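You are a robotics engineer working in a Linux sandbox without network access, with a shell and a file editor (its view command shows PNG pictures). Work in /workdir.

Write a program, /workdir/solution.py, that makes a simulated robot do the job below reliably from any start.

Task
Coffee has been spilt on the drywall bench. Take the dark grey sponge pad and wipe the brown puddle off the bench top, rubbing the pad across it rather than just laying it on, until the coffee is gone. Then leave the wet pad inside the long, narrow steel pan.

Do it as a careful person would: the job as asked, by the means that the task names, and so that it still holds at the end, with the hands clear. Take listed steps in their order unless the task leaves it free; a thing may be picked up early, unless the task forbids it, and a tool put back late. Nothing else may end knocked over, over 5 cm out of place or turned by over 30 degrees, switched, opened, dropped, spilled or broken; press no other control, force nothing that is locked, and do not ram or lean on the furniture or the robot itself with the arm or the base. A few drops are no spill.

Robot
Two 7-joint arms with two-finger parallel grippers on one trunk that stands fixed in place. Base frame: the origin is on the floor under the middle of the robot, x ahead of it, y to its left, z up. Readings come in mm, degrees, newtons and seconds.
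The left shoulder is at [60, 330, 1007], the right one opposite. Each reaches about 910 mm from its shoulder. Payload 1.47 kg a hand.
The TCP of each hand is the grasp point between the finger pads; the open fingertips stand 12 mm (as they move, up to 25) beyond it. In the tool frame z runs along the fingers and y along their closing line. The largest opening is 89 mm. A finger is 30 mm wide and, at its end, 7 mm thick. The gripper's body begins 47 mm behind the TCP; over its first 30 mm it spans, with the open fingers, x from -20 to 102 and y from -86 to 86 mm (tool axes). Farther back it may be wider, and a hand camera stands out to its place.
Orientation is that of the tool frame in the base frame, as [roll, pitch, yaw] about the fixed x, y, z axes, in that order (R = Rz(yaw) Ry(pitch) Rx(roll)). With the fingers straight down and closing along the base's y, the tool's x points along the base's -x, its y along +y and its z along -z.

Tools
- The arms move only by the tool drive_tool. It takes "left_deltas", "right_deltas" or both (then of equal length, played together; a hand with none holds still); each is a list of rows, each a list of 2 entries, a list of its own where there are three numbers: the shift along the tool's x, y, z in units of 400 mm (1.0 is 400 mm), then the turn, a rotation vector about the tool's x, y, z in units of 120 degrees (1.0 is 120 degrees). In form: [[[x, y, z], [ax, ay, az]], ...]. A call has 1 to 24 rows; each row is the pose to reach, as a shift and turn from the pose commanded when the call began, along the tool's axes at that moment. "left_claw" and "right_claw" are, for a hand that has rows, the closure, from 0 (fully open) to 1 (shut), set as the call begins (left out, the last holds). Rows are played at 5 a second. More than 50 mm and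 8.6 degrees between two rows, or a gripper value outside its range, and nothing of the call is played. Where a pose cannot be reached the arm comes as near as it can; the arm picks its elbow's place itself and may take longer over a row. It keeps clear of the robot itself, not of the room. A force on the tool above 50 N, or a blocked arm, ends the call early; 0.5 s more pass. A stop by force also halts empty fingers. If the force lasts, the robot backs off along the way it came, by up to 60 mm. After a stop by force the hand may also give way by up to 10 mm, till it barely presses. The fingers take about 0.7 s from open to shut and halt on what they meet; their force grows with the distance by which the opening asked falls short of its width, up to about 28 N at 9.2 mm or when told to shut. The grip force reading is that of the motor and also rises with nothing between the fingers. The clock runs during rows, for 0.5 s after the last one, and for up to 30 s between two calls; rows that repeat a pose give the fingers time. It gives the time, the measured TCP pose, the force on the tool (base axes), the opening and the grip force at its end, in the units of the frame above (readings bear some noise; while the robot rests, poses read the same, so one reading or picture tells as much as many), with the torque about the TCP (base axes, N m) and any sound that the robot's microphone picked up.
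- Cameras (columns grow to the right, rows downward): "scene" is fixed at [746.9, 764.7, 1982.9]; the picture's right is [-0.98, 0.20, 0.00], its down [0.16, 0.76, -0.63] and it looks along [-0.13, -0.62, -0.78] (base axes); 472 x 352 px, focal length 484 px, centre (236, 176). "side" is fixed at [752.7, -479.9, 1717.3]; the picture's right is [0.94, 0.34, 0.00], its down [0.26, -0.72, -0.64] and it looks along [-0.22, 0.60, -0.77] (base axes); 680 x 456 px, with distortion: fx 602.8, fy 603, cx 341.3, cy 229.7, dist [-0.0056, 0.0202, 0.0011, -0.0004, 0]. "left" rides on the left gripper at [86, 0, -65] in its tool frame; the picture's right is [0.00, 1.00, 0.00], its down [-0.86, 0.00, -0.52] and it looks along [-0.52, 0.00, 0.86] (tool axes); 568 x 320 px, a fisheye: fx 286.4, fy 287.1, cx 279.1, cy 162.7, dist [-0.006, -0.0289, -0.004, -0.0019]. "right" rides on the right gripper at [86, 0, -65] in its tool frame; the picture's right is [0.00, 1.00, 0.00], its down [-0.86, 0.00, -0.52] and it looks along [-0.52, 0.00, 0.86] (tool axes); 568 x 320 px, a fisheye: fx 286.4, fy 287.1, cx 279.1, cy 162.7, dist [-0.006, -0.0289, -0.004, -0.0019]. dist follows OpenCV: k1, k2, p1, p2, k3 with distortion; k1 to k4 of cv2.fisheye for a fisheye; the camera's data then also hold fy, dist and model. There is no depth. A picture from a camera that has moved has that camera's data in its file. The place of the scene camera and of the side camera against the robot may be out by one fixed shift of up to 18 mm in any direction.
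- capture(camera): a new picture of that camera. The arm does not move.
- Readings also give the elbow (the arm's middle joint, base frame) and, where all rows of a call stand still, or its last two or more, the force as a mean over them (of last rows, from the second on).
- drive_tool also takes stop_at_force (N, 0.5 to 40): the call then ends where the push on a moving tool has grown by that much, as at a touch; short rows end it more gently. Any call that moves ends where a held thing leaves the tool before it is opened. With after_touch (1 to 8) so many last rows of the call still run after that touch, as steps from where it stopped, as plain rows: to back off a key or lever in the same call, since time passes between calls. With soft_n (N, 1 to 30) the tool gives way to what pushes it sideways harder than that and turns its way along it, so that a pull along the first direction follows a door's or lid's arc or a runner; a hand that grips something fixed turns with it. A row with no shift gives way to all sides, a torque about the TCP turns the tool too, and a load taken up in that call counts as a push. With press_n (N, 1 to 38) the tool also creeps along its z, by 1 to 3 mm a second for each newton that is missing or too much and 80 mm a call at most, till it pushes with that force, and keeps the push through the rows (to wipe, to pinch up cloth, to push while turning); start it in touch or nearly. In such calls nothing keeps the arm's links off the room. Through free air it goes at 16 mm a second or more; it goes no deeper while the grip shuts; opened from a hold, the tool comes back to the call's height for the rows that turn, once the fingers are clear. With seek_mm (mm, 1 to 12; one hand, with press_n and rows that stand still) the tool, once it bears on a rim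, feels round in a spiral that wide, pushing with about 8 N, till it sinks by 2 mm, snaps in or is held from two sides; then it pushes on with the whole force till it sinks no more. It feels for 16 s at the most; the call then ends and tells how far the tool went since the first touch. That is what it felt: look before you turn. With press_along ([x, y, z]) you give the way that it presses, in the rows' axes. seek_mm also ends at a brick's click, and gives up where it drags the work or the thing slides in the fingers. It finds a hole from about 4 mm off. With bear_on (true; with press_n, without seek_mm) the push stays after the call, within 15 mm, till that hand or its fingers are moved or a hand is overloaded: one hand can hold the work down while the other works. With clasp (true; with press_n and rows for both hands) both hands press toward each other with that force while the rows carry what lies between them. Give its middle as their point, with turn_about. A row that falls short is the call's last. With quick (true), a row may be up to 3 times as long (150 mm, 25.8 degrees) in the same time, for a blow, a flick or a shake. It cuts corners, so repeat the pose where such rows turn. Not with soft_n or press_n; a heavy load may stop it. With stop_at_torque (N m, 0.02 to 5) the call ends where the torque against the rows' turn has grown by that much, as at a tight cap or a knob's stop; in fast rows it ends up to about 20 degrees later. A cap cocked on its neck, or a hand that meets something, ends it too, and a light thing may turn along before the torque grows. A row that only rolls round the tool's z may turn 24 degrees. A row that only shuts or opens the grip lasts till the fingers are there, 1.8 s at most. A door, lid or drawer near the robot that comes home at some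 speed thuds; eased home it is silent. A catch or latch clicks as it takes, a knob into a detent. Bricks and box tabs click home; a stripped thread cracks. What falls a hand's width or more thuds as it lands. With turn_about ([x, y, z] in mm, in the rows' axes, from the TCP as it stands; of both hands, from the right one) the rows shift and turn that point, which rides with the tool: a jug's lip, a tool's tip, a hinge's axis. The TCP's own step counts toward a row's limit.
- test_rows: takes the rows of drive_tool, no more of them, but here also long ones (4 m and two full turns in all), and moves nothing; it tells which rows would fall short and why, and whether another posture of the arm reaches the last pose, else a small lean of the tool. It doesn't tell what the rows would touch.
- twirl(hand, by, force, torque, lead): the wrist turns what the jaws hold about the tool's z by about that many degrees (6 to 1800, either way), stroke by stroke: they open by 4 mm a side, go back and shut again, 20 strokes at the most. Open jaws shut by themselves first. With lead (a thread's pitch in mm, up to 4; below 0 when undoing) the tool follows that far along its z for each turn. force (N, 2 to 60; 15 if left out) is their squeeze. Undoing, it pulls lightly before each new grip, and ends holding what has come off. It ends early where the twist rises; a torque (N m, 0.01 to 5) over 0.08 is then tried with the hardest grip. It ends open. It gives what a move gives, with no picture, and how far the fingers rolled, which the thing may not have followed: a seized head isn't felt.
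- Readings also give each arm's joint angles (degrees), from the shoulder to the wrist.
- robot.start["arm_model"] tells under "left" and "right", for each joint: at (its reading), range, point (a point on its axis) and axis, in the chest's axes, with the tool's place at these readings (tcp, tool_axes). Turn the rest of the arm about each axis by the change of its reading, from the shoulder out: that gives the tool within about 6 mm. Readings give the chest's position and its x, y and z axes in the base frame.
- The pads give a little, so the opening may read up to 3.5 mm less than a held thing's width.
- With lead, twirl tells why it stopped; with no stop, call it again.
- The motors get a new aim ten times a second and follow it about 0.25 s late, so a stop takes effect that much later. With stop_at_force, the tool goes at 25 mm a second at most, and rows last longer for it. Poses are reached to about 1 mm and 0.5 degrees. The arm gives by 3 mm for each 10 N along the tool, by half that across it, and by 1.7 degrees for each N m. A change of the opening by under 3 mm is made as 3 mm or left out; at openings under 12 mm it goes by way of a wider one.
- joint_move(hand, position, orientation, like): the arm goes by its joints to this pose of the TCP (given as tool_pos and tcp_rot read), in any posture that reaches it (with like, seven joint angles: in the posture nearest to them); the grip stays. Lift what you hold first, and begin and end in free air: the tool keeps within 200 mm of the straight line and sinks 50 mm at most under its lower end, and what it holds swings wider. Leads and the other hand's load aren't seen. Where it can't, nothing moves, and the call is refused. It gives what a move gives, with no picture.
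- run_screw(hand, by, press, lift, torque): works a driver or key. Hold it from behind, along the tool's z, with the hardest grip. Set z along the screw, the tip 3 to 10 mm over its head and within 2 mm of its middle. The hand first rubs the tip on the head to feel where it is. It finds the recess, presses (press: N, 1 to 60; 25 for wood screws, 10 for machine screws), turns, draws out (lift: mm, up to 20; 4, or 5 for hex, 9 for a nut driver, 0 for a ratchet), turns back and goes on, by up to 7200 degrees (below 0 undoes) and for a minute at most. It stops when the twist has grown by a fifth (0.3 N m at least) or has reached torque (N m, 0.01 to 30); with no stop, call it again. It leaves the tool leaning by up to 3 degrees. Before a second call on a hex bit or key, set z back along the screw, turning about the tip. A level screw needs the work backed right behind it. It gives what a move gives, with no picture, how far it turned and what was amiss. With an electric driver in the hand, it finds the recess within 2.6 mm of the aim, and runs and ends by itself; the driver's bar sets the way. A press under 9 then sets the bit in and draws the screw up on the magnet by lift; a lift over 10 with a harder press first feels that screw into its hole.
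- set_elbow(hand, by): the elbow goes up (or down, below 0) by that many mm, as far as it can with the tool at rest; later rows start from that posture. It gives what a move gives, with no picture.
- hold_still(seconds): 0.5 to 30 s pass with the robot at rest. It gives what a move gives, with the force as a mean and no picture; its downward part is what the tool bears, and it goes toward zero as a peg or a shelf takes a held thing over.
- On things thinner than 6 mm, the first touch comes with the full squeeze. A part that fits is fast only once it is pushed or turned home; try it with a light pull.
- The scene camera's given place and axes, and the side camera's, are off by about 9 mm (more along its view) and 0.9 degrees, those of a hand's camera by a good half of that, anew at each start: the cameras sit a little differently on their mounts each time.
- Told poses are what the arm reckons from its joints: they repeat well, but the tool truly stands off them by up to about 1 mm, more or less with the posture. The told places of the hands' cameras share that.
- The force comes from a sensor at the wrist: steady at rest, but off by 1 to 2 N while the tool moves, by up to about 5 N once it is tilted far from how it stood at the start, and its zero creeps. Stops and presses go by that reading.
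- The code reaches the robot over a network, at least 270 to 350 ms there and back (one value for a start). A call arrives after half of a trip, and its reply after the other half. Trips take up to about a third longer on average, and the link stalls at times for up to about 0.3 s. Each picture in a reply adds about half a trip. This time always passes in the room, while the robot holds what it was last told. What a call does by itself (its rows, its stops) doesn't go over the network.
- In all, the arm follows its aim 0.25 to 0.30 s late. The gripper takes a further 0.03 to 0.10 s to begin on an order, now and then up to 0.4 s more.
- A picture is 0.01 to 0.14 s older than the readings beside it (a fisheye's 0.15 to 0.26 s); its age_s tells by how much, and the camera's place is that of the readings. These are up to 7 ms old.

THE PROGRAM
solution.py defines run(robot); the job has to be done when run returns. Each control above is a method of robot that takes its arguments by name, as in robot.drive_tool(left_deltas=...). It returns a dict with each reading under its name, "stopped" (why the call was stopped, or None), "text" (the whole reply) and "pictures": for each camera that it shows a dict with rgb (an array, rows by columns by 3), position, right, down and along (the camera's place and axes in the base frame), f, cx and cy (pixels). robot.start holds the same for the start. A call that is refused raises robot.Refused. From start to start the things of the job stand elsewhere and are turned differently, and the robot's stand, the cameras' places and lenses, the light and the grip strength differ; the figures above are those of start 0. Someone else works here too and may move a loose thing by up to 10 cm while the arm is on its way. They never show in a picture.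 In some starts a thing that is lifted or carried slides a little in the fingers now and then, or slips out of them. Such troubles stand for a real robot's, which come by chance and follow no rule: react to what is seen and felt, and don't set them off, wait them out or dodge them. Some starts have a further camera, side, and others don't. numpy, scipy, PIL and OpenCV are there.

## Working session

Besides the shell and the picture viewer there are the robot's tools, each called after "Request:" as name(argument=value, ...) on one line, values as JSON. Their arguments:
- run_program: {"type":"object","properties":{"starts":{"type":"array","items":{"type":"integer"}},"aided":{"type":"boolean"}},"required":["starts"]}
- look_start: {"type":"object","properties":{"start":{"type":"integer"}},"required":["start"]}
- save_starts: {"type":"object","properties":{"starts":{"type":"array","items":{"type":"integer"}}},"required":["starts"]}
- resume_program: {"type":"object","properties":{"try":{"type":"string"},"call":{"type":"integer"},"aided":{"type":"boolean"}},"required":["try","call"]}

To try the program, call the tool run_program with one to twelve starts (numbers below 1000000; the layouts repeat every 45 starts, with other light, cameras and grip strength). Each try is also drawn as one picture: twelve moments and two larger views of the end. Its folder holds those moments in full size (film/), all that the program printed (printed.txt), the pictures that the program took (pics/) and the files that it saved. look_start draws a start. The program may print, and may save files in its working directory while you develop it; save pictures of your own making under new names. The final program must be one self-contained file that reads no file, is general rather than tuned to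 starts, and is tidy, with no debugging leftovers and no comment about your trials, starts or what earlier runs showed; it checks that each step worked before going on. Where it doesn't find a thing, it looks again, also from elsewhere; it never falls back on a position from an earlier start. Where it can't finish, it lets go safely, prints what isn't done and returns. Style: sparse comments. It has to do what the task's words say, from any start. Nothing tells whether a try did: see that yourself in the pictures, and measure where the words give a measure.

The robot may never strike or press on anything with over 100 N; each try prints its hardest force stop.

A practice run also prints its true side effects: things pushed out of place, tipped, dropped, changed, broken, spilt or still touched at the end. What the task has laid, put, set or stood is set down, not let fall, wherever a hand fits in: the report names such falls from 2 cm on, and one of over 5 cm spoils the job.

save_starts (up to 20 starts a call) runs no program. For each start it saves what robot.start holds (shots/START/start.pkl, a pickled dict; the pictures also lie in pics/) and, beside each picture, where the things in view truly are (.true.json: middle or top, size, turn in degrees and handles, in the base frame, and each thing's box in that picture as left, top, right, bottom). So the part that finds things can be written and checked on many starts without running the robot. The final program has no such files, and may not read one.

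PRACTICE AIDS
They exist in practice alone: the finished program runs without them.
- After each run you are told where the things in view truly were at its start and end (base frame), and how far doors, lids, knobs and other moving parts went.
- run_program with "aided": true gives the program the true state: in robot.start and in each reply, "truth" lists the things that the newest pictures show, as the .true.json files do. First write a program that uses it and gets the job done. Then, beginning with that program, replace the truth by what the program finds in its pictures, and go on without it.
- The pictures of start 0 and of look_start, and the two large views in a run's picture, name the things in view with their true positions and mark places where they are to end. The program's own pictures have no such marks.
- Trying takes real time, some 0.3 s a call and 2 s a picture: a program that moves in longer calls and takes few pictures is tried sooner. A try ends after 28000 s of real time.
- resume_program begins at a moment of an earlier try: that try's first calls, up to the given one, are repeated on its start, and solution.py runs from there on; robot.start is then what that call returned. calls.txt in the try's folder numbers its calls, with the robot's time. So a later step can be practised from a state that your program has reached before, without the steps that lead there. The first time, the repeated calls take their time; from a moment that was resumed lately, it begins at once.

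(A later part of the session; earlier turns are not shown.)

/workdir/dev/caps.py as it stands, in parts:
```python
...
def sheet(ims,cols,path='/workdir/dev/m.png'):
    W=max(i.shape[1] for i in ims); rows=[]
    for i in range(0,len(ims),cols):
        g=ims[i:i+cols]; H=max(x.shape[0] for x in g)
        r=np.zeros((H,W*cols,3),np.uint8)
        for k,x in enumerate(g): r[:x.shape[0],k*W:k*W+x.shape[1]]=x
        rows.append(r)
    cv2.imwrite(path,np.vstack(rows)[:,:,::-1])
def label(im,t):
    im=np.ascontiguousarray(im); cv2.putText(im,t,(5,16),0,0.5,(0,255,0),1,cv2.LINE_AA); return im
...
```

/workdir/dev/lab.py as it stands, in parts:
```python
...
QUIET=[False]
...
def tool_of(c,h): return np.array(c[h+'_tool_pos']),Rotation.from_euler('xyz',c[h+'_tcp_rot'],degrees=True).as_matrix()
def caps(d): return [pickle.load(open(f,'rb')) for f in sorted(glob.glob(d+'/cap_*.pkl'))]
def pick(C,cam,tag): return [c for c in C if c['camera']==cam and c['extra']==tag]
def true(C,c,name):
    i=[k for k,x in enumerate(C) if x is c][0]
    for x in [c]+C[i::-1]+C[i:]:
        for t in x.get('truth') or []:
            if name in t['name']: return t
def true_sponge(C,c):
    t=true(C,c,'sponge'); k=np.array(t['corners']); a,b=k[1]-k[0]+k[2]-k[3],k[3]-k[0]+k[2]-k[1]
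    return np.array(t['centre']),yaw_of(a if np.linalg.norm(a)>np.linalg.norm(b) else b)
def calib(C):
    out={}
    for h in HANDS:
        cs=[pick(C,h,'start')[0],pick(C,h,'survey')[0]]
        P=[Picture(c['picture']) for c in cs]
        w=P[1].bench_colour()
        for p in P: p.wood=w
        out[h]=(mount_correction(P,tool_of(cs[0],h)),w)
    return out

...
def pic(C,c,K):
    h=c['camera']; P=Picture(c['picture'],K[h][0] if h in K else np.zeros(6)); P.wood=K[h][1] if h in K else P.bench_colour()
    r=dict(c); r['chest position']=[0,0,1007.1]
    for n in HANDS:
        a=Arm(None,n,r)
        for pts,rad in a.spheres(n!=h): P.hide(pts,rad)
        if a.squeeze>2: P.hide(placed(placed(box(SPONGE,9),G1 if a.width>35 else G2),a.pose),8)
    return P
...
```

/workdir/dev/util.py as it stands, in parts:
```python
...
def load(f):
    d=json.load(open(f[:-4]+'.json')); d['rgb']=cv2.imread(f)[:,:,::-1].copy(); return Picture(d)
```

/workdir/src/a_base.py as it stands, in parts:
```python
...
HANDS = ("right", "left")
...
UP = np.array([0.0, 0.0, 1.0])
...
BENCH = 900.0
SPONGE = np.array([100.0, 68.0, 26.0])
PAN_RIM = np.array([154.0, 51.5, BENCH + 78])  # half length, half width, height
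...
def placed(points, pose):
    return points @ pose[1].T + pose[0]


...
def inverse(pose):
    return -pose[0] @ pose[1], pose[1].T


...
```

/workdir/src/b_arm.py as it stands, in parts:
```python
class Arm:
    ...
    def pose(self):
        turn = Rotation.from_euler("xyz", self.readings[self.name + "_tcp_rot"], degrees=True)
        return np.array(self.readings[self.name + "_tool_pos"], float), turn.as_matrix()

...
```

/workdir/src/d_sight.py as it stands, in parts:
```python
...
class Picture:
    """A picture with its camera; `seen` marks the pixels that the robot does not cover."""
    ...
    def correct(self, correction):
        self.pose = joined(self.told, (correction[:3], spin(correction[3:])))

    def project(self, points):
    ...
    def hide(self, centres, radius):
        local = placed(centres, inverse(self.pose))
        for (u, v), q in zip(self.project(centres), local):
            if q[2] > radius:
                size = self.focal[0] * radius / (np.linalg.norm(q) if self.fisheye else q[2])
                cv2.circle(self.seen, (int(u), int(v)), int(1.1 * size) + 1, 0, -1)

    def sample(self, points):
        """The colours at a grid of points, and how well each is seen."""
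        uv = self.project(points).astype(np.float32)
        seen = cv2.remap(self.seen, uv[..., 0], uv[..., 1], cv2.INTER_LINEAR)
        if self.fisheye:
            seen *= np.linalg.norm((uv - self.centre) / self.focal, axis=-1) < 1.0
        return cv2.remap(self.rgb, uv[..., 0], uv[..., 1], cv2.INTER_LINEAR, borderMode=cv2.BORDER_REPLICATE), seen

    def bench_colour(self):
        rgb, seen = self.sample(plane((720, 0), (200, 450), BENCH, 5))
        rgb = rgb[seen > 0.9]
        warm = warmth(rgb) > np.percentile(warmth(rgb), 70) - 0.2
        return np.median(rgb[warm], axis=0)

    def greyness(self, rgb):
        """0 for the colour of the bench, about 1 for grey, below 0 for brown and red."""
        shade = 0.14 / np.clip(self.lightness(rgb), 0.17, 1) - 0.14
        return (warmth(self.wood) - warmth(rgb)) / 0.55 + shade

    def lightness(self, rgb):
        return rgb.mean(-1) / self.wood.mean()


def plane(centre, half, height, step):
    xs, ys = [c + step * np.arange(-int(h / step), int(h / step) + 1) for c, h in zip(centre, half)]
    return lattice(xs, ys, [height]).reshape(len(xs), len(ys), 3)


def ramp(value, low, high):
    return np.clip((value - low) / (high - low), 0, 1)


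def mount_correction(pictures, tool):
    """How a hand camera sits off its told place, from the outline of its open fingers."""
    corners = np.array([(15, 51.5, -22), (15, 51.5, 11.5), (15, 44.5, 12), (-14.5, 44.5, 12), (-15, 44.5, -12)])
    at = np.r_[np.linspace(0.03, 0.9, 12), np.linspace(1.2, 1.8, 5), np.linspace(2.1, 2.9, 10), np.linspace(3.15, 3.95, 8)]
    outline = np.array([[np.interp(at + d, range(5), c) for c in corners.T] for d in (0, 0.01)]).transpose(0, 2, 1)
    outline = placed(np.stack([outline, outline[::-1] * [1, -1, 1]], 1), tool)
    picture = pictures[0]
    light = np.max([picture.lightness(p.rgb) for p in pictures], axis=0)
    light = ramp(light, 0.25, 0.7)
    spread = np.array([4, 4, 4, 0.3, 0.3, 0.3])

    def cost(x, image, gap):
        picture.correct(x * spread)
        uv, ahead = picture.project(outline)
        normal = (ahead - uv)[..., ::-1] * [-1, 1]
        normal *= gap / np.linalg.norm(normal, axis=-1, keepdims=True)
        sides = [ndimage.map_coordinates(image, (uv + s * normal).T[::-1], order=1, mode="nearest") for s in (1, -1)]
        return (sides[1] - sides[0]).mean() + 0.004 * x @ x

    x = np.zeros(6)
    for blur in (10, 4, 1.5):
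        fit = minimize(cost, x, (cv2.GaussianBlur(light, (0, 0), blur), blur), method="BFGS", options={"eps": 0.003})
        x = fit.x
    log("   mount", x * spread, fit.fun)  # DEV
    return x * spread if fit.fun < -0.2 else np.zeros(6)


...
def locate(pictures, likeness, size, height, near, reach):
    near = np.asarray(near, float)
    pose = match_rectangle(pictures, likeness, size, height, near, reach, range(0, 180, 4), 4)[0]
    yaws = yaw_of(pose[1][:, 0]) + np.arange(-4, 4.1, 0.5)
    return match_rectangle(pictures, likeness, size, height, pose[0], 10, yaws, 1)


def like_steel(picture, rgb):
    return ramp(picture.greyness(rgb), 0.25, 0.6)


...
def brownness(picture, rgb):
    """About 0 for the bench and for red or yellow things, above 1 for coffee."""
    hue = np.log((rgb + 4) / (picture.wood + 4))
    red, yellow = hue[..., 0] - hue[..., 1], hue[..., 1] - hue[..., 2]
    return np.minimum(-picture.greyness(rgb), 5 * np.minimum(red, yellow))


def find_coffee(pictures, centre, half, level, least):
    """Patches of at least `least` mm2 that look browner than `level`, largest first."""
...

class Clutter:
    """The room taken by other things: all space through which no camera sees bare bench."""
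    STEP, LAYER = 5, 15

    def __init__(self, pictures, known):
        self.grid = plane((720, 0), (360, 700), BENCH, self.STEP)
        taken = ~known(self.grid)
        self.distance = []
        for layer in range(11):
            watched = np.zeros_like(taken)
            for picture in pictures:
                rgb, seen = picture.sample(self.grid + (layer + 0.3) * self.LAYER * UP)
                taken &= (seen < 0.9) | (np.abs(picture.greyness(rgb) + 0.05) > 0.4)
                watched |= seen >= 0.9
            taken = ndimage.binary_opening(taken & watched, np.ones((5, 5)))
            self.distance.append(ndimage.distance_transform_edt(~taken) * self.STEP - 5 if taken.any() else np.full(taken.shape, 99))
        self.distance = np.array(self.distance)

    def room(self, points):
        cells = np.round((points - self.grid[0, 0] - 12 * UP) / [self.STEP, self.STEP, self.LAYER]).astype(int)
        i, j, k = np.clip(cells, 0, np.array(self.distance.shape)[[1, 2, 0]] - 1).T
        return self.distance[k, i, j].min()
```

View /workdir/dev/m.png

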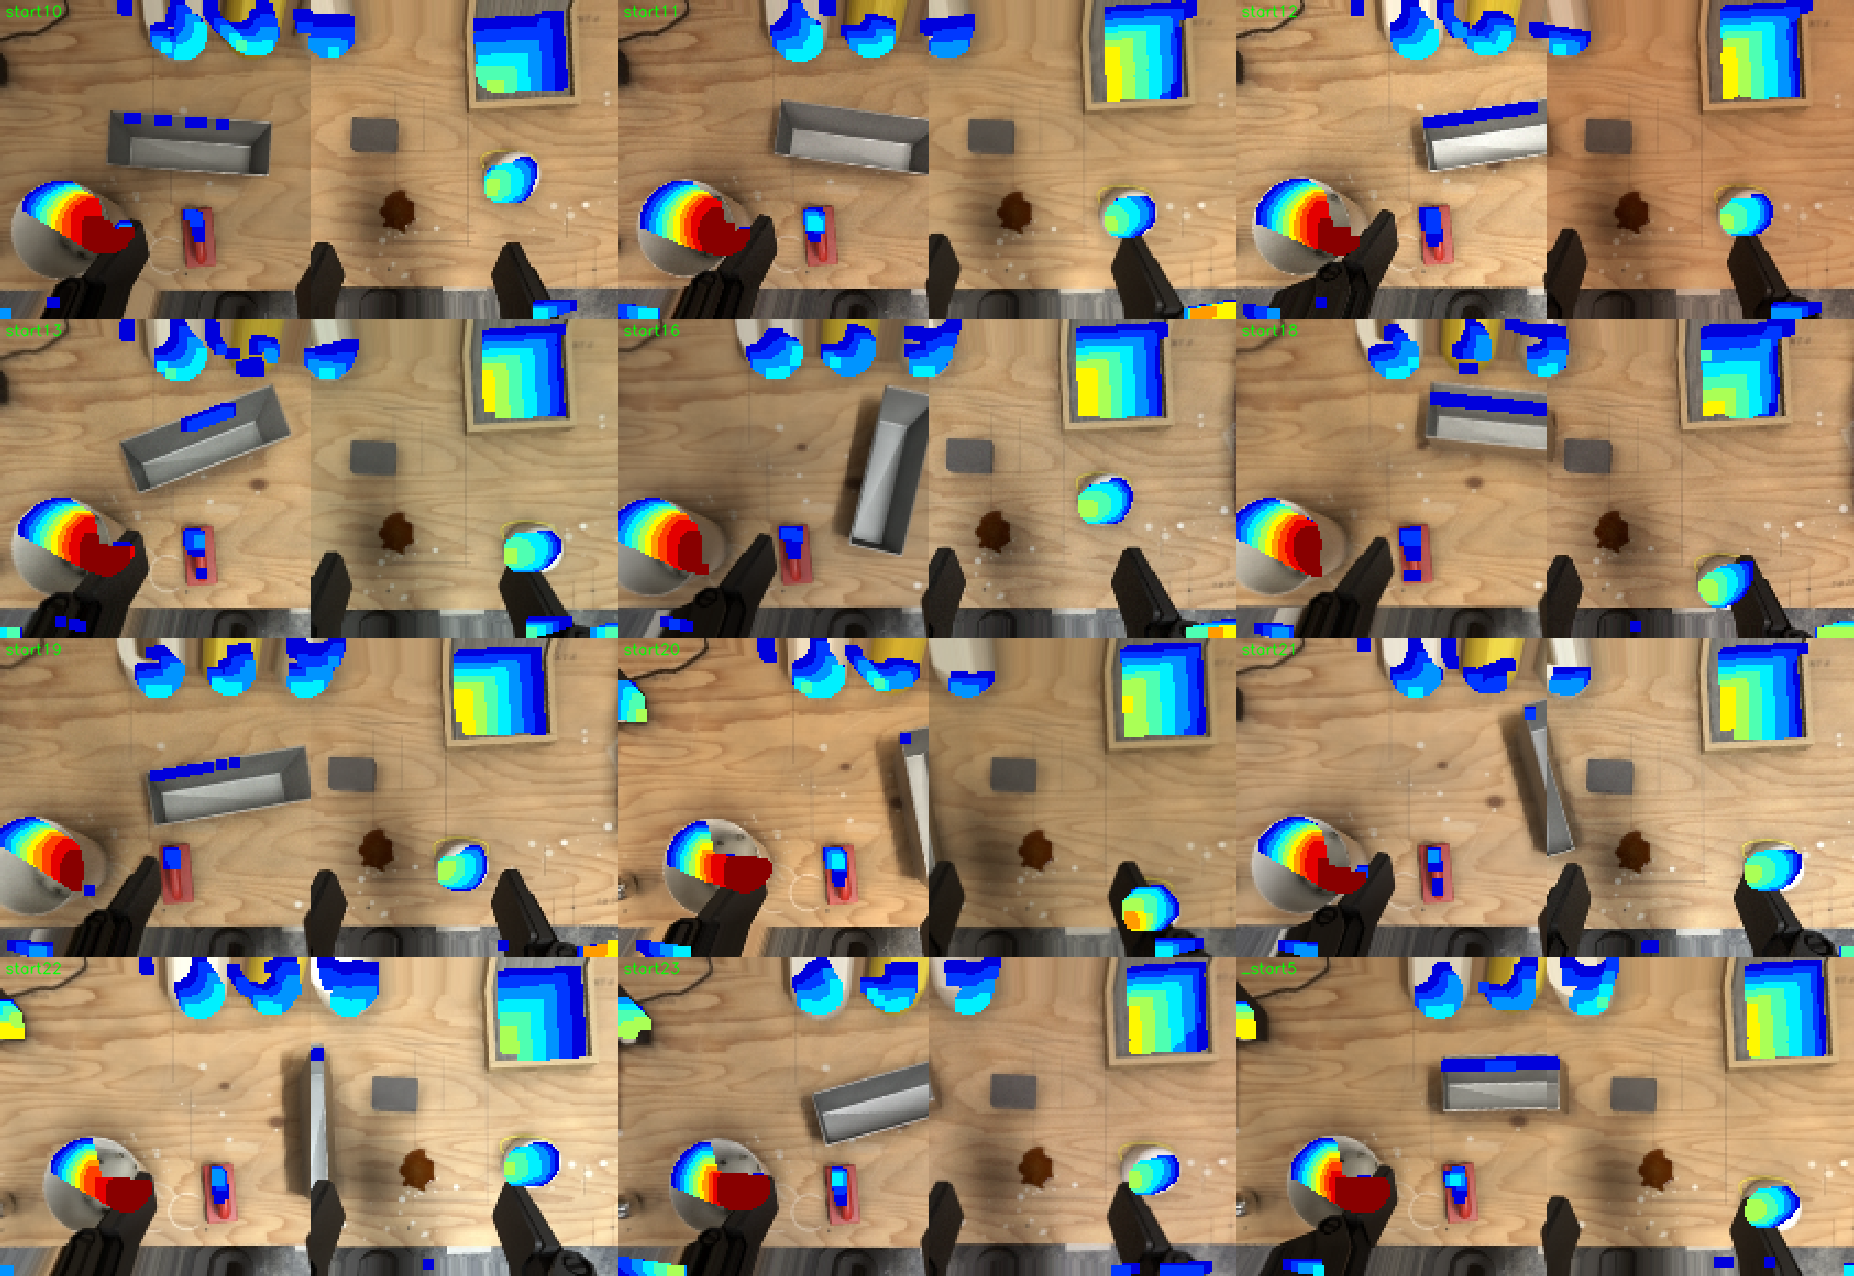

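View /workdir/dev/m1.png

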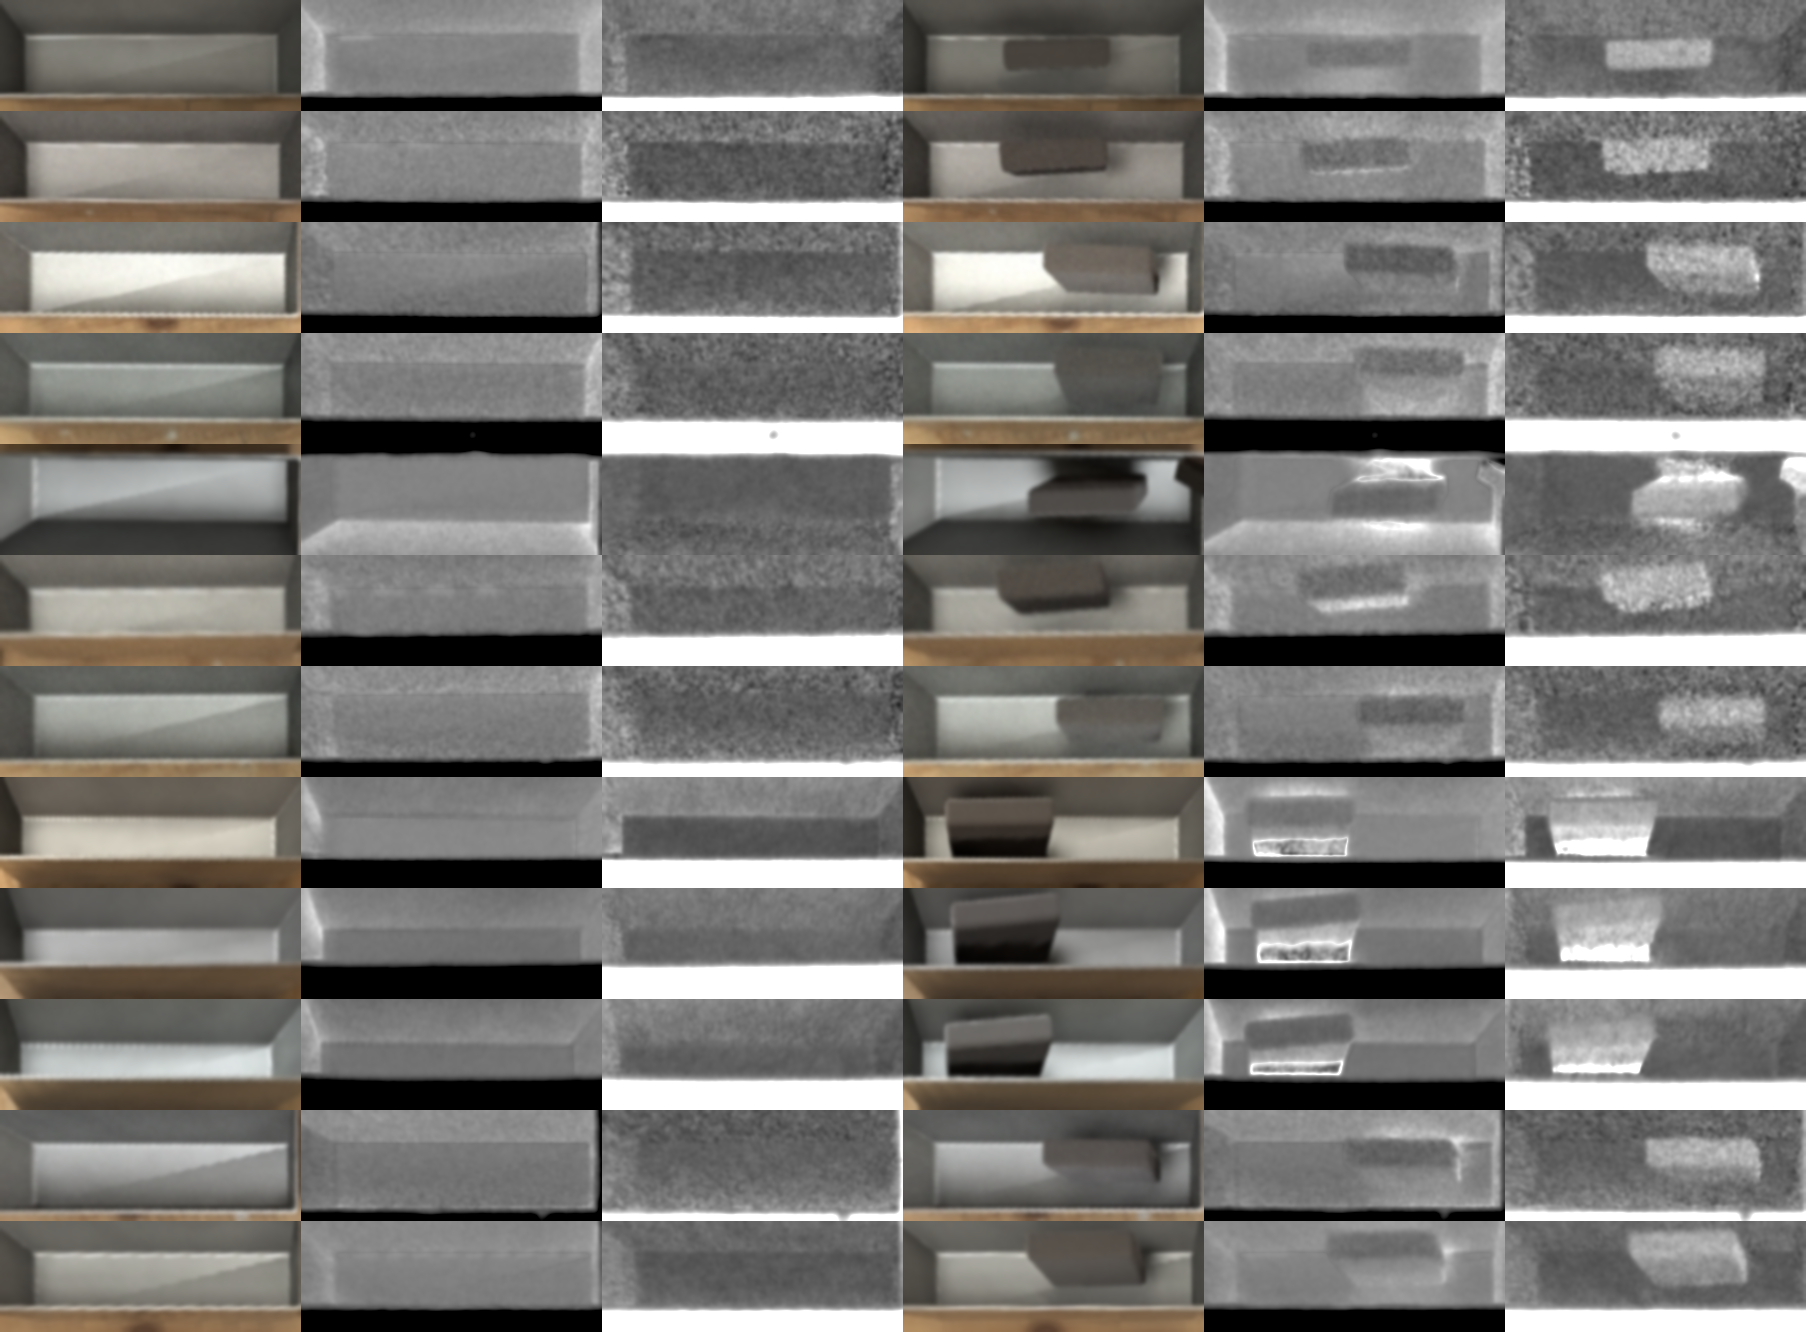

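```bash
cd /workdir; python3 - <<'E'
s=open('src/d_sight.py').read()
a=s.index("class Clutter")
s=s[:a]+'''def shows_sponge_inside(picture, pan):
    """The foam is a shade redder than the steel around it."""
    rgb, seen = picture.sample(placed(plane((0, 0), (136, 44), 0, 2), pan))
    rgb = cv2.GaussianBlur(rgb, (0, 0), 1.5)
    red = np.log((rgb[..., 0] + 4) / (rgb[..., 1] + 4))
    red = np.clip(red - np.percentile(red, 30, axis=0), -0.03, 0.07) * seen * like_steel(picture, rgb)
    score = cv2.boxFilter(red, -1, (7, 35), borderType=cv2.BORDER_CONSTANT).max()
    log("   inside score", score)  # DEV
    return score > 0.027


class Clutter:
    """The room taken by other things: the space through which no camera sees bare bench."""
    STEP, LAYER = 5, 15

    def __init__(self, from_above, from_aside, known):
        self.grid = plane((720, 0), (360, 700), BENCH, self.STEP)
        taken, nearest = np.zeros(known(self.grid).shape, bool), np.inf
        for picture in from_above:
            covered, seen = self.evidence(picture, 4)
            distance = np.where(seen, np.linalg.norm(self.grid - picture.pose[0], axis=-1), np.inf)
            taken, nearest = np.where(distance < nearest, covered, taken), np.minimum(nearest, distance)
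        taken &= ~known(self.grid)
        layers = []
        for layer in range(11):
            for picture in from_above + from_aside if layer > 1 else []:
                covered, seen = self.evidence(picture, (layer - 0.5) * self.LAYER)
                taken &= covered | ~seen
            taken = ndimage.binary_opening(taken, np.ones((5, 5)))
            layers.append(ndimage.distance_transform_edt(~taken) * self.STEP - 8 if taken.any() else taken + 99.0)
        self.distance = np.array(layers)

    def evidence(self, picture, height):
        rgb, seen = picture.sample(self.grid + height * UP)
        red = picture.hue(rgb)
        return (np.abs(picture.greyness(rgb) + 0.1) > 0.42) | (red[0] - red[1] > 0.25), seen > 0.9

    def room(self, points):
        cells = np.round((points - self.grid[0, 0] - 15 * UP) / [self.STEP, self.STEP, self.LAYER]).astype(int)
        i, j, k = np.clip(cells, 0, np.array(self.distance.shape)[[1, 2, 0]] - 1).T
        return self.distance[k, i, j].min()
'''
s=s.replace('''    def lightness(self, rgb):''','''    def hue(self, rgb):
        """How much redder and how much yellower than the bench."""
        ratio = np.log((rgb + 4) / (self.wood + 4))
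        return ratio[..., 0] - ratio[..., 1], ratio[..., 1] - ratio[..., 2]

    def lightness(self, rgb):''')
s=s.replace('''    hue = np.log((rgb + 4) / (picture.wood + 4))
    red, yellow = hue[..., 0] - hue[..., 1], hue[..., 1] - hue[..., 2]
    return np.minimum(-picture.greyness(rgb), 5 * np.minimum(red, yellow))''','''    return np.minimum(-picture.greyness(rgb), 5 * np.minimum(*picture.hue(rgb)))''')
s=s.replace('''        red = picture.hue(rgb)
        return (np.abs(picture.greyness(rgb) + 0.1) > 0.42) | (red[0] - red[1] > 0.25), seen > 0.9''','''        red, yellow = picture.hue(rgb)
        return (np.abs(picture.greyness(rgb) + 0.1) > 0.42) | (red - yellow > 0.25), seen > 0.9''')
s=s.replace("def mount_correction(pictures, tool):","def mount_correction(picture, tool):").replace('''    picture = pictures[0]
    light = np.max([picture.lightness(p.rgb) for p in pictures], axis=0)
    light = ramp(light, 0.25, 0.7)
''','''    light = ramp(picture.lightness(picture.rgb), 0.22, 0.55)
''')
open('src/d_sight.py','w').write(s)
s=open('dev/lab.py').read()
a=s.index("def calib"); b=s.index("G1=")
s=s[:a]+'''def calib(C):
    out={}
    for h in HANDS:
        c=pick(C,h,'start')[0]; P=Picture(c['picture']); P.wood=P.bench_colour()
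        out[h]=(mount_correction(P,tool_of(c,h)),P.wood)
    return out
'''+s[b:]
open('dev/lab.py','w').write(s)
E
cat > /tmp/t6.py <<'E'
exec(open('/workdir/dev/lab.py').read())
ims=[]
for st in range(30):
    c=pickle.load(open(f'/workdir/shots/{st}/start.pkl','rb'))
    for h in HANDS:
        P=Picture(c['pictures'][h]); P.wood=P.bench_colour(); QUIET[0]=True; x=mount_correction(P,tool_of(c,h)); P.correct(x)
        im=np.ascontiguousarray(c['pictures'][h]['rgb'][185:,105:455,:3]); cs=np.array([(15,51.5,-22),(15,51.5,11.5),(15,44.5,12),(-14.5,44.5,12),(-15,44.5,-12)])
        for s in (1,-1): cv2.polylines(im,[((P.project(placed(cs*[1,s,1],tool_of(c,h)))-[105,185])*16).astype(np.int32)],False,(0,255,0),1,cv2.LINE_AA,4)
        ims.append(label(im,f'{st} {x[:3]}'))
sheet(ims,5)
ims=[]
for d in sorted(glob.glob('/workdir/runs/012*')):
    C=caps(d); K=calib(C)
    Ps=[pic(C,pick(C,h,t)[0],K) for t in ('survey','start') for h in HANDS]
    pan,pf,ps=locate(Ps[:2],like_steel,(308,103),978,(720,0),(260,480))
    sp,sf,ss=locate(Ps[:1],like_sponge,(98,66),922,(720,0),(260,480))
    near=locate([pic(C,pick(C,'right','near')[0],K)],like_sponge,(98,66),922,sp[0][:2],100)
    co=find_coffee(Ps[:2],(700,0),(260,500),0.8,300)
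    sc=[]
    def log(*a,level=0): sc.append(round(float(a[1]),3))
    for tag in ('survey','end','above'): shows_sponge_inside(pic(C,pick(C,'left',tag)[0],K),pan)
    def log(*a,level=0): pass
    t=true(C,C[0],'pan'); print(d[-7:],(pan[0]-t['centre'])[:2],round(pf,2),(sp[0]-true_sponge(C,C[0])[0])[:2],round(sf,2),(near[0][0]-true_sponge(C,C[0])[0])[:2],round(near[1],2),sc)
    for P in Ps[:2]: P.hide(placed(plane((0,0),PAN_RIM[:2],0,10).reshape(-1,3),pan),12)
    def known(g):
        return (np.abs(placed(g,inverse(pan))[...,:2])<PAN_RIM[:2]+15).all(-1)|(np.abs(placed(g,inverse(sp))[...,:2])<SPONGE[:2]/2+15).all(-1)|(np.linalg.norm(g[...,:2]-co[0].mean(0),axis=-1)<65)
    cl=Clutter(Ps[:2],Ps[2:],known)
    H=(cl.distance<0).sum(0); rgb=Ps[0].sample(cl.grid)[0]; rgb2=Ps[1].sample(cl.grid)[0]; rgb[:,140:]=rgb2[:,140:]
    im=rgb.astype(np.uint8); col=cv2.applyColorMap((H*23).astype(np.uint8),cv2.COLORMAP_JET)[:,:,::-1]; im[H>0]=(col[H>0]*.7+im[H>0]*.3)
    ims.append(label(cv2.resize(im[::-1,::-1],None,fx=2.2,fy=2.2,interpolation=0),d[-7:]))
sheet(ims[:9],3,'/workdir/dev/m1.png')
E
python3 /tmp/t6.py
```

```text
start10 [-1.6 -2. ] 0.85 [-0.3 -2.7] 0.84 [-0.2  0.3] 0.9 [0.011, 0.059, 0.053]
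start11 [-0.5 -4.7] 0.9 [-3.2 -0.6] 0.85 [-0.2 -0.7] 0.9 [0.019, 0.062, 0.062]
start12 [1.3 0. ] 0.86 [-3.1  1.4] 0.86 [-0.2  0.3] 0.9 [0.029, 0.067, 0.058]
start13 [-5.  -3.8] 0.86 [-8.2 -0.4] 0.86 [-1.2  0.4] 0.9 [0.018, 0.056, 0.033]
start16 [ 0.1 -1.4] 0.85 [-4.6 -2.9] 0.85 [-0.5 -0. ] 0.91 [0.009, 0.07, 0.052]
start18 [-2.7 -4.3] 0.8 [-4.6 -2.5] 0.85 [-0.5 -0.7] 0.9 [0.019, 0.057, 0.056]
start19 [-1.3 -2.7] 0.86 [-2.6 -4.6] 0.84 [-0.5 -0.6] 0.91 [0.022, 0.061, 0.048]
start20 [-0.5  0.3] 0.89 [-4.9  1.4] 0.85 [-1.   0.3] 0.9 [0.015, 0.07, 0.07]
start21 [-2.5 -2. ] 0.83 [-7.2 -1.4] 0.85 [-0.2 -0.7] 0.9 [0.006, 0.07, 0.057]
start22 [-1.1  6. ] 0.84 [-5.4  2.7] 0.86 [-0.4  1.6] 0.9 [0.013, 0.07, 0.035]
start23 [-0.9 -1.9] 0.83 [0.5 1. ] 0.85 [-0.4  2. ] 0.9 [0.017, 0.061, 0.04]
_start5 [-1.9 -5.6] 0.89 [-5.1 -2.6] 0.86 [0.  0.3] 0.89 [0.027, 0.058, 0.056]
```

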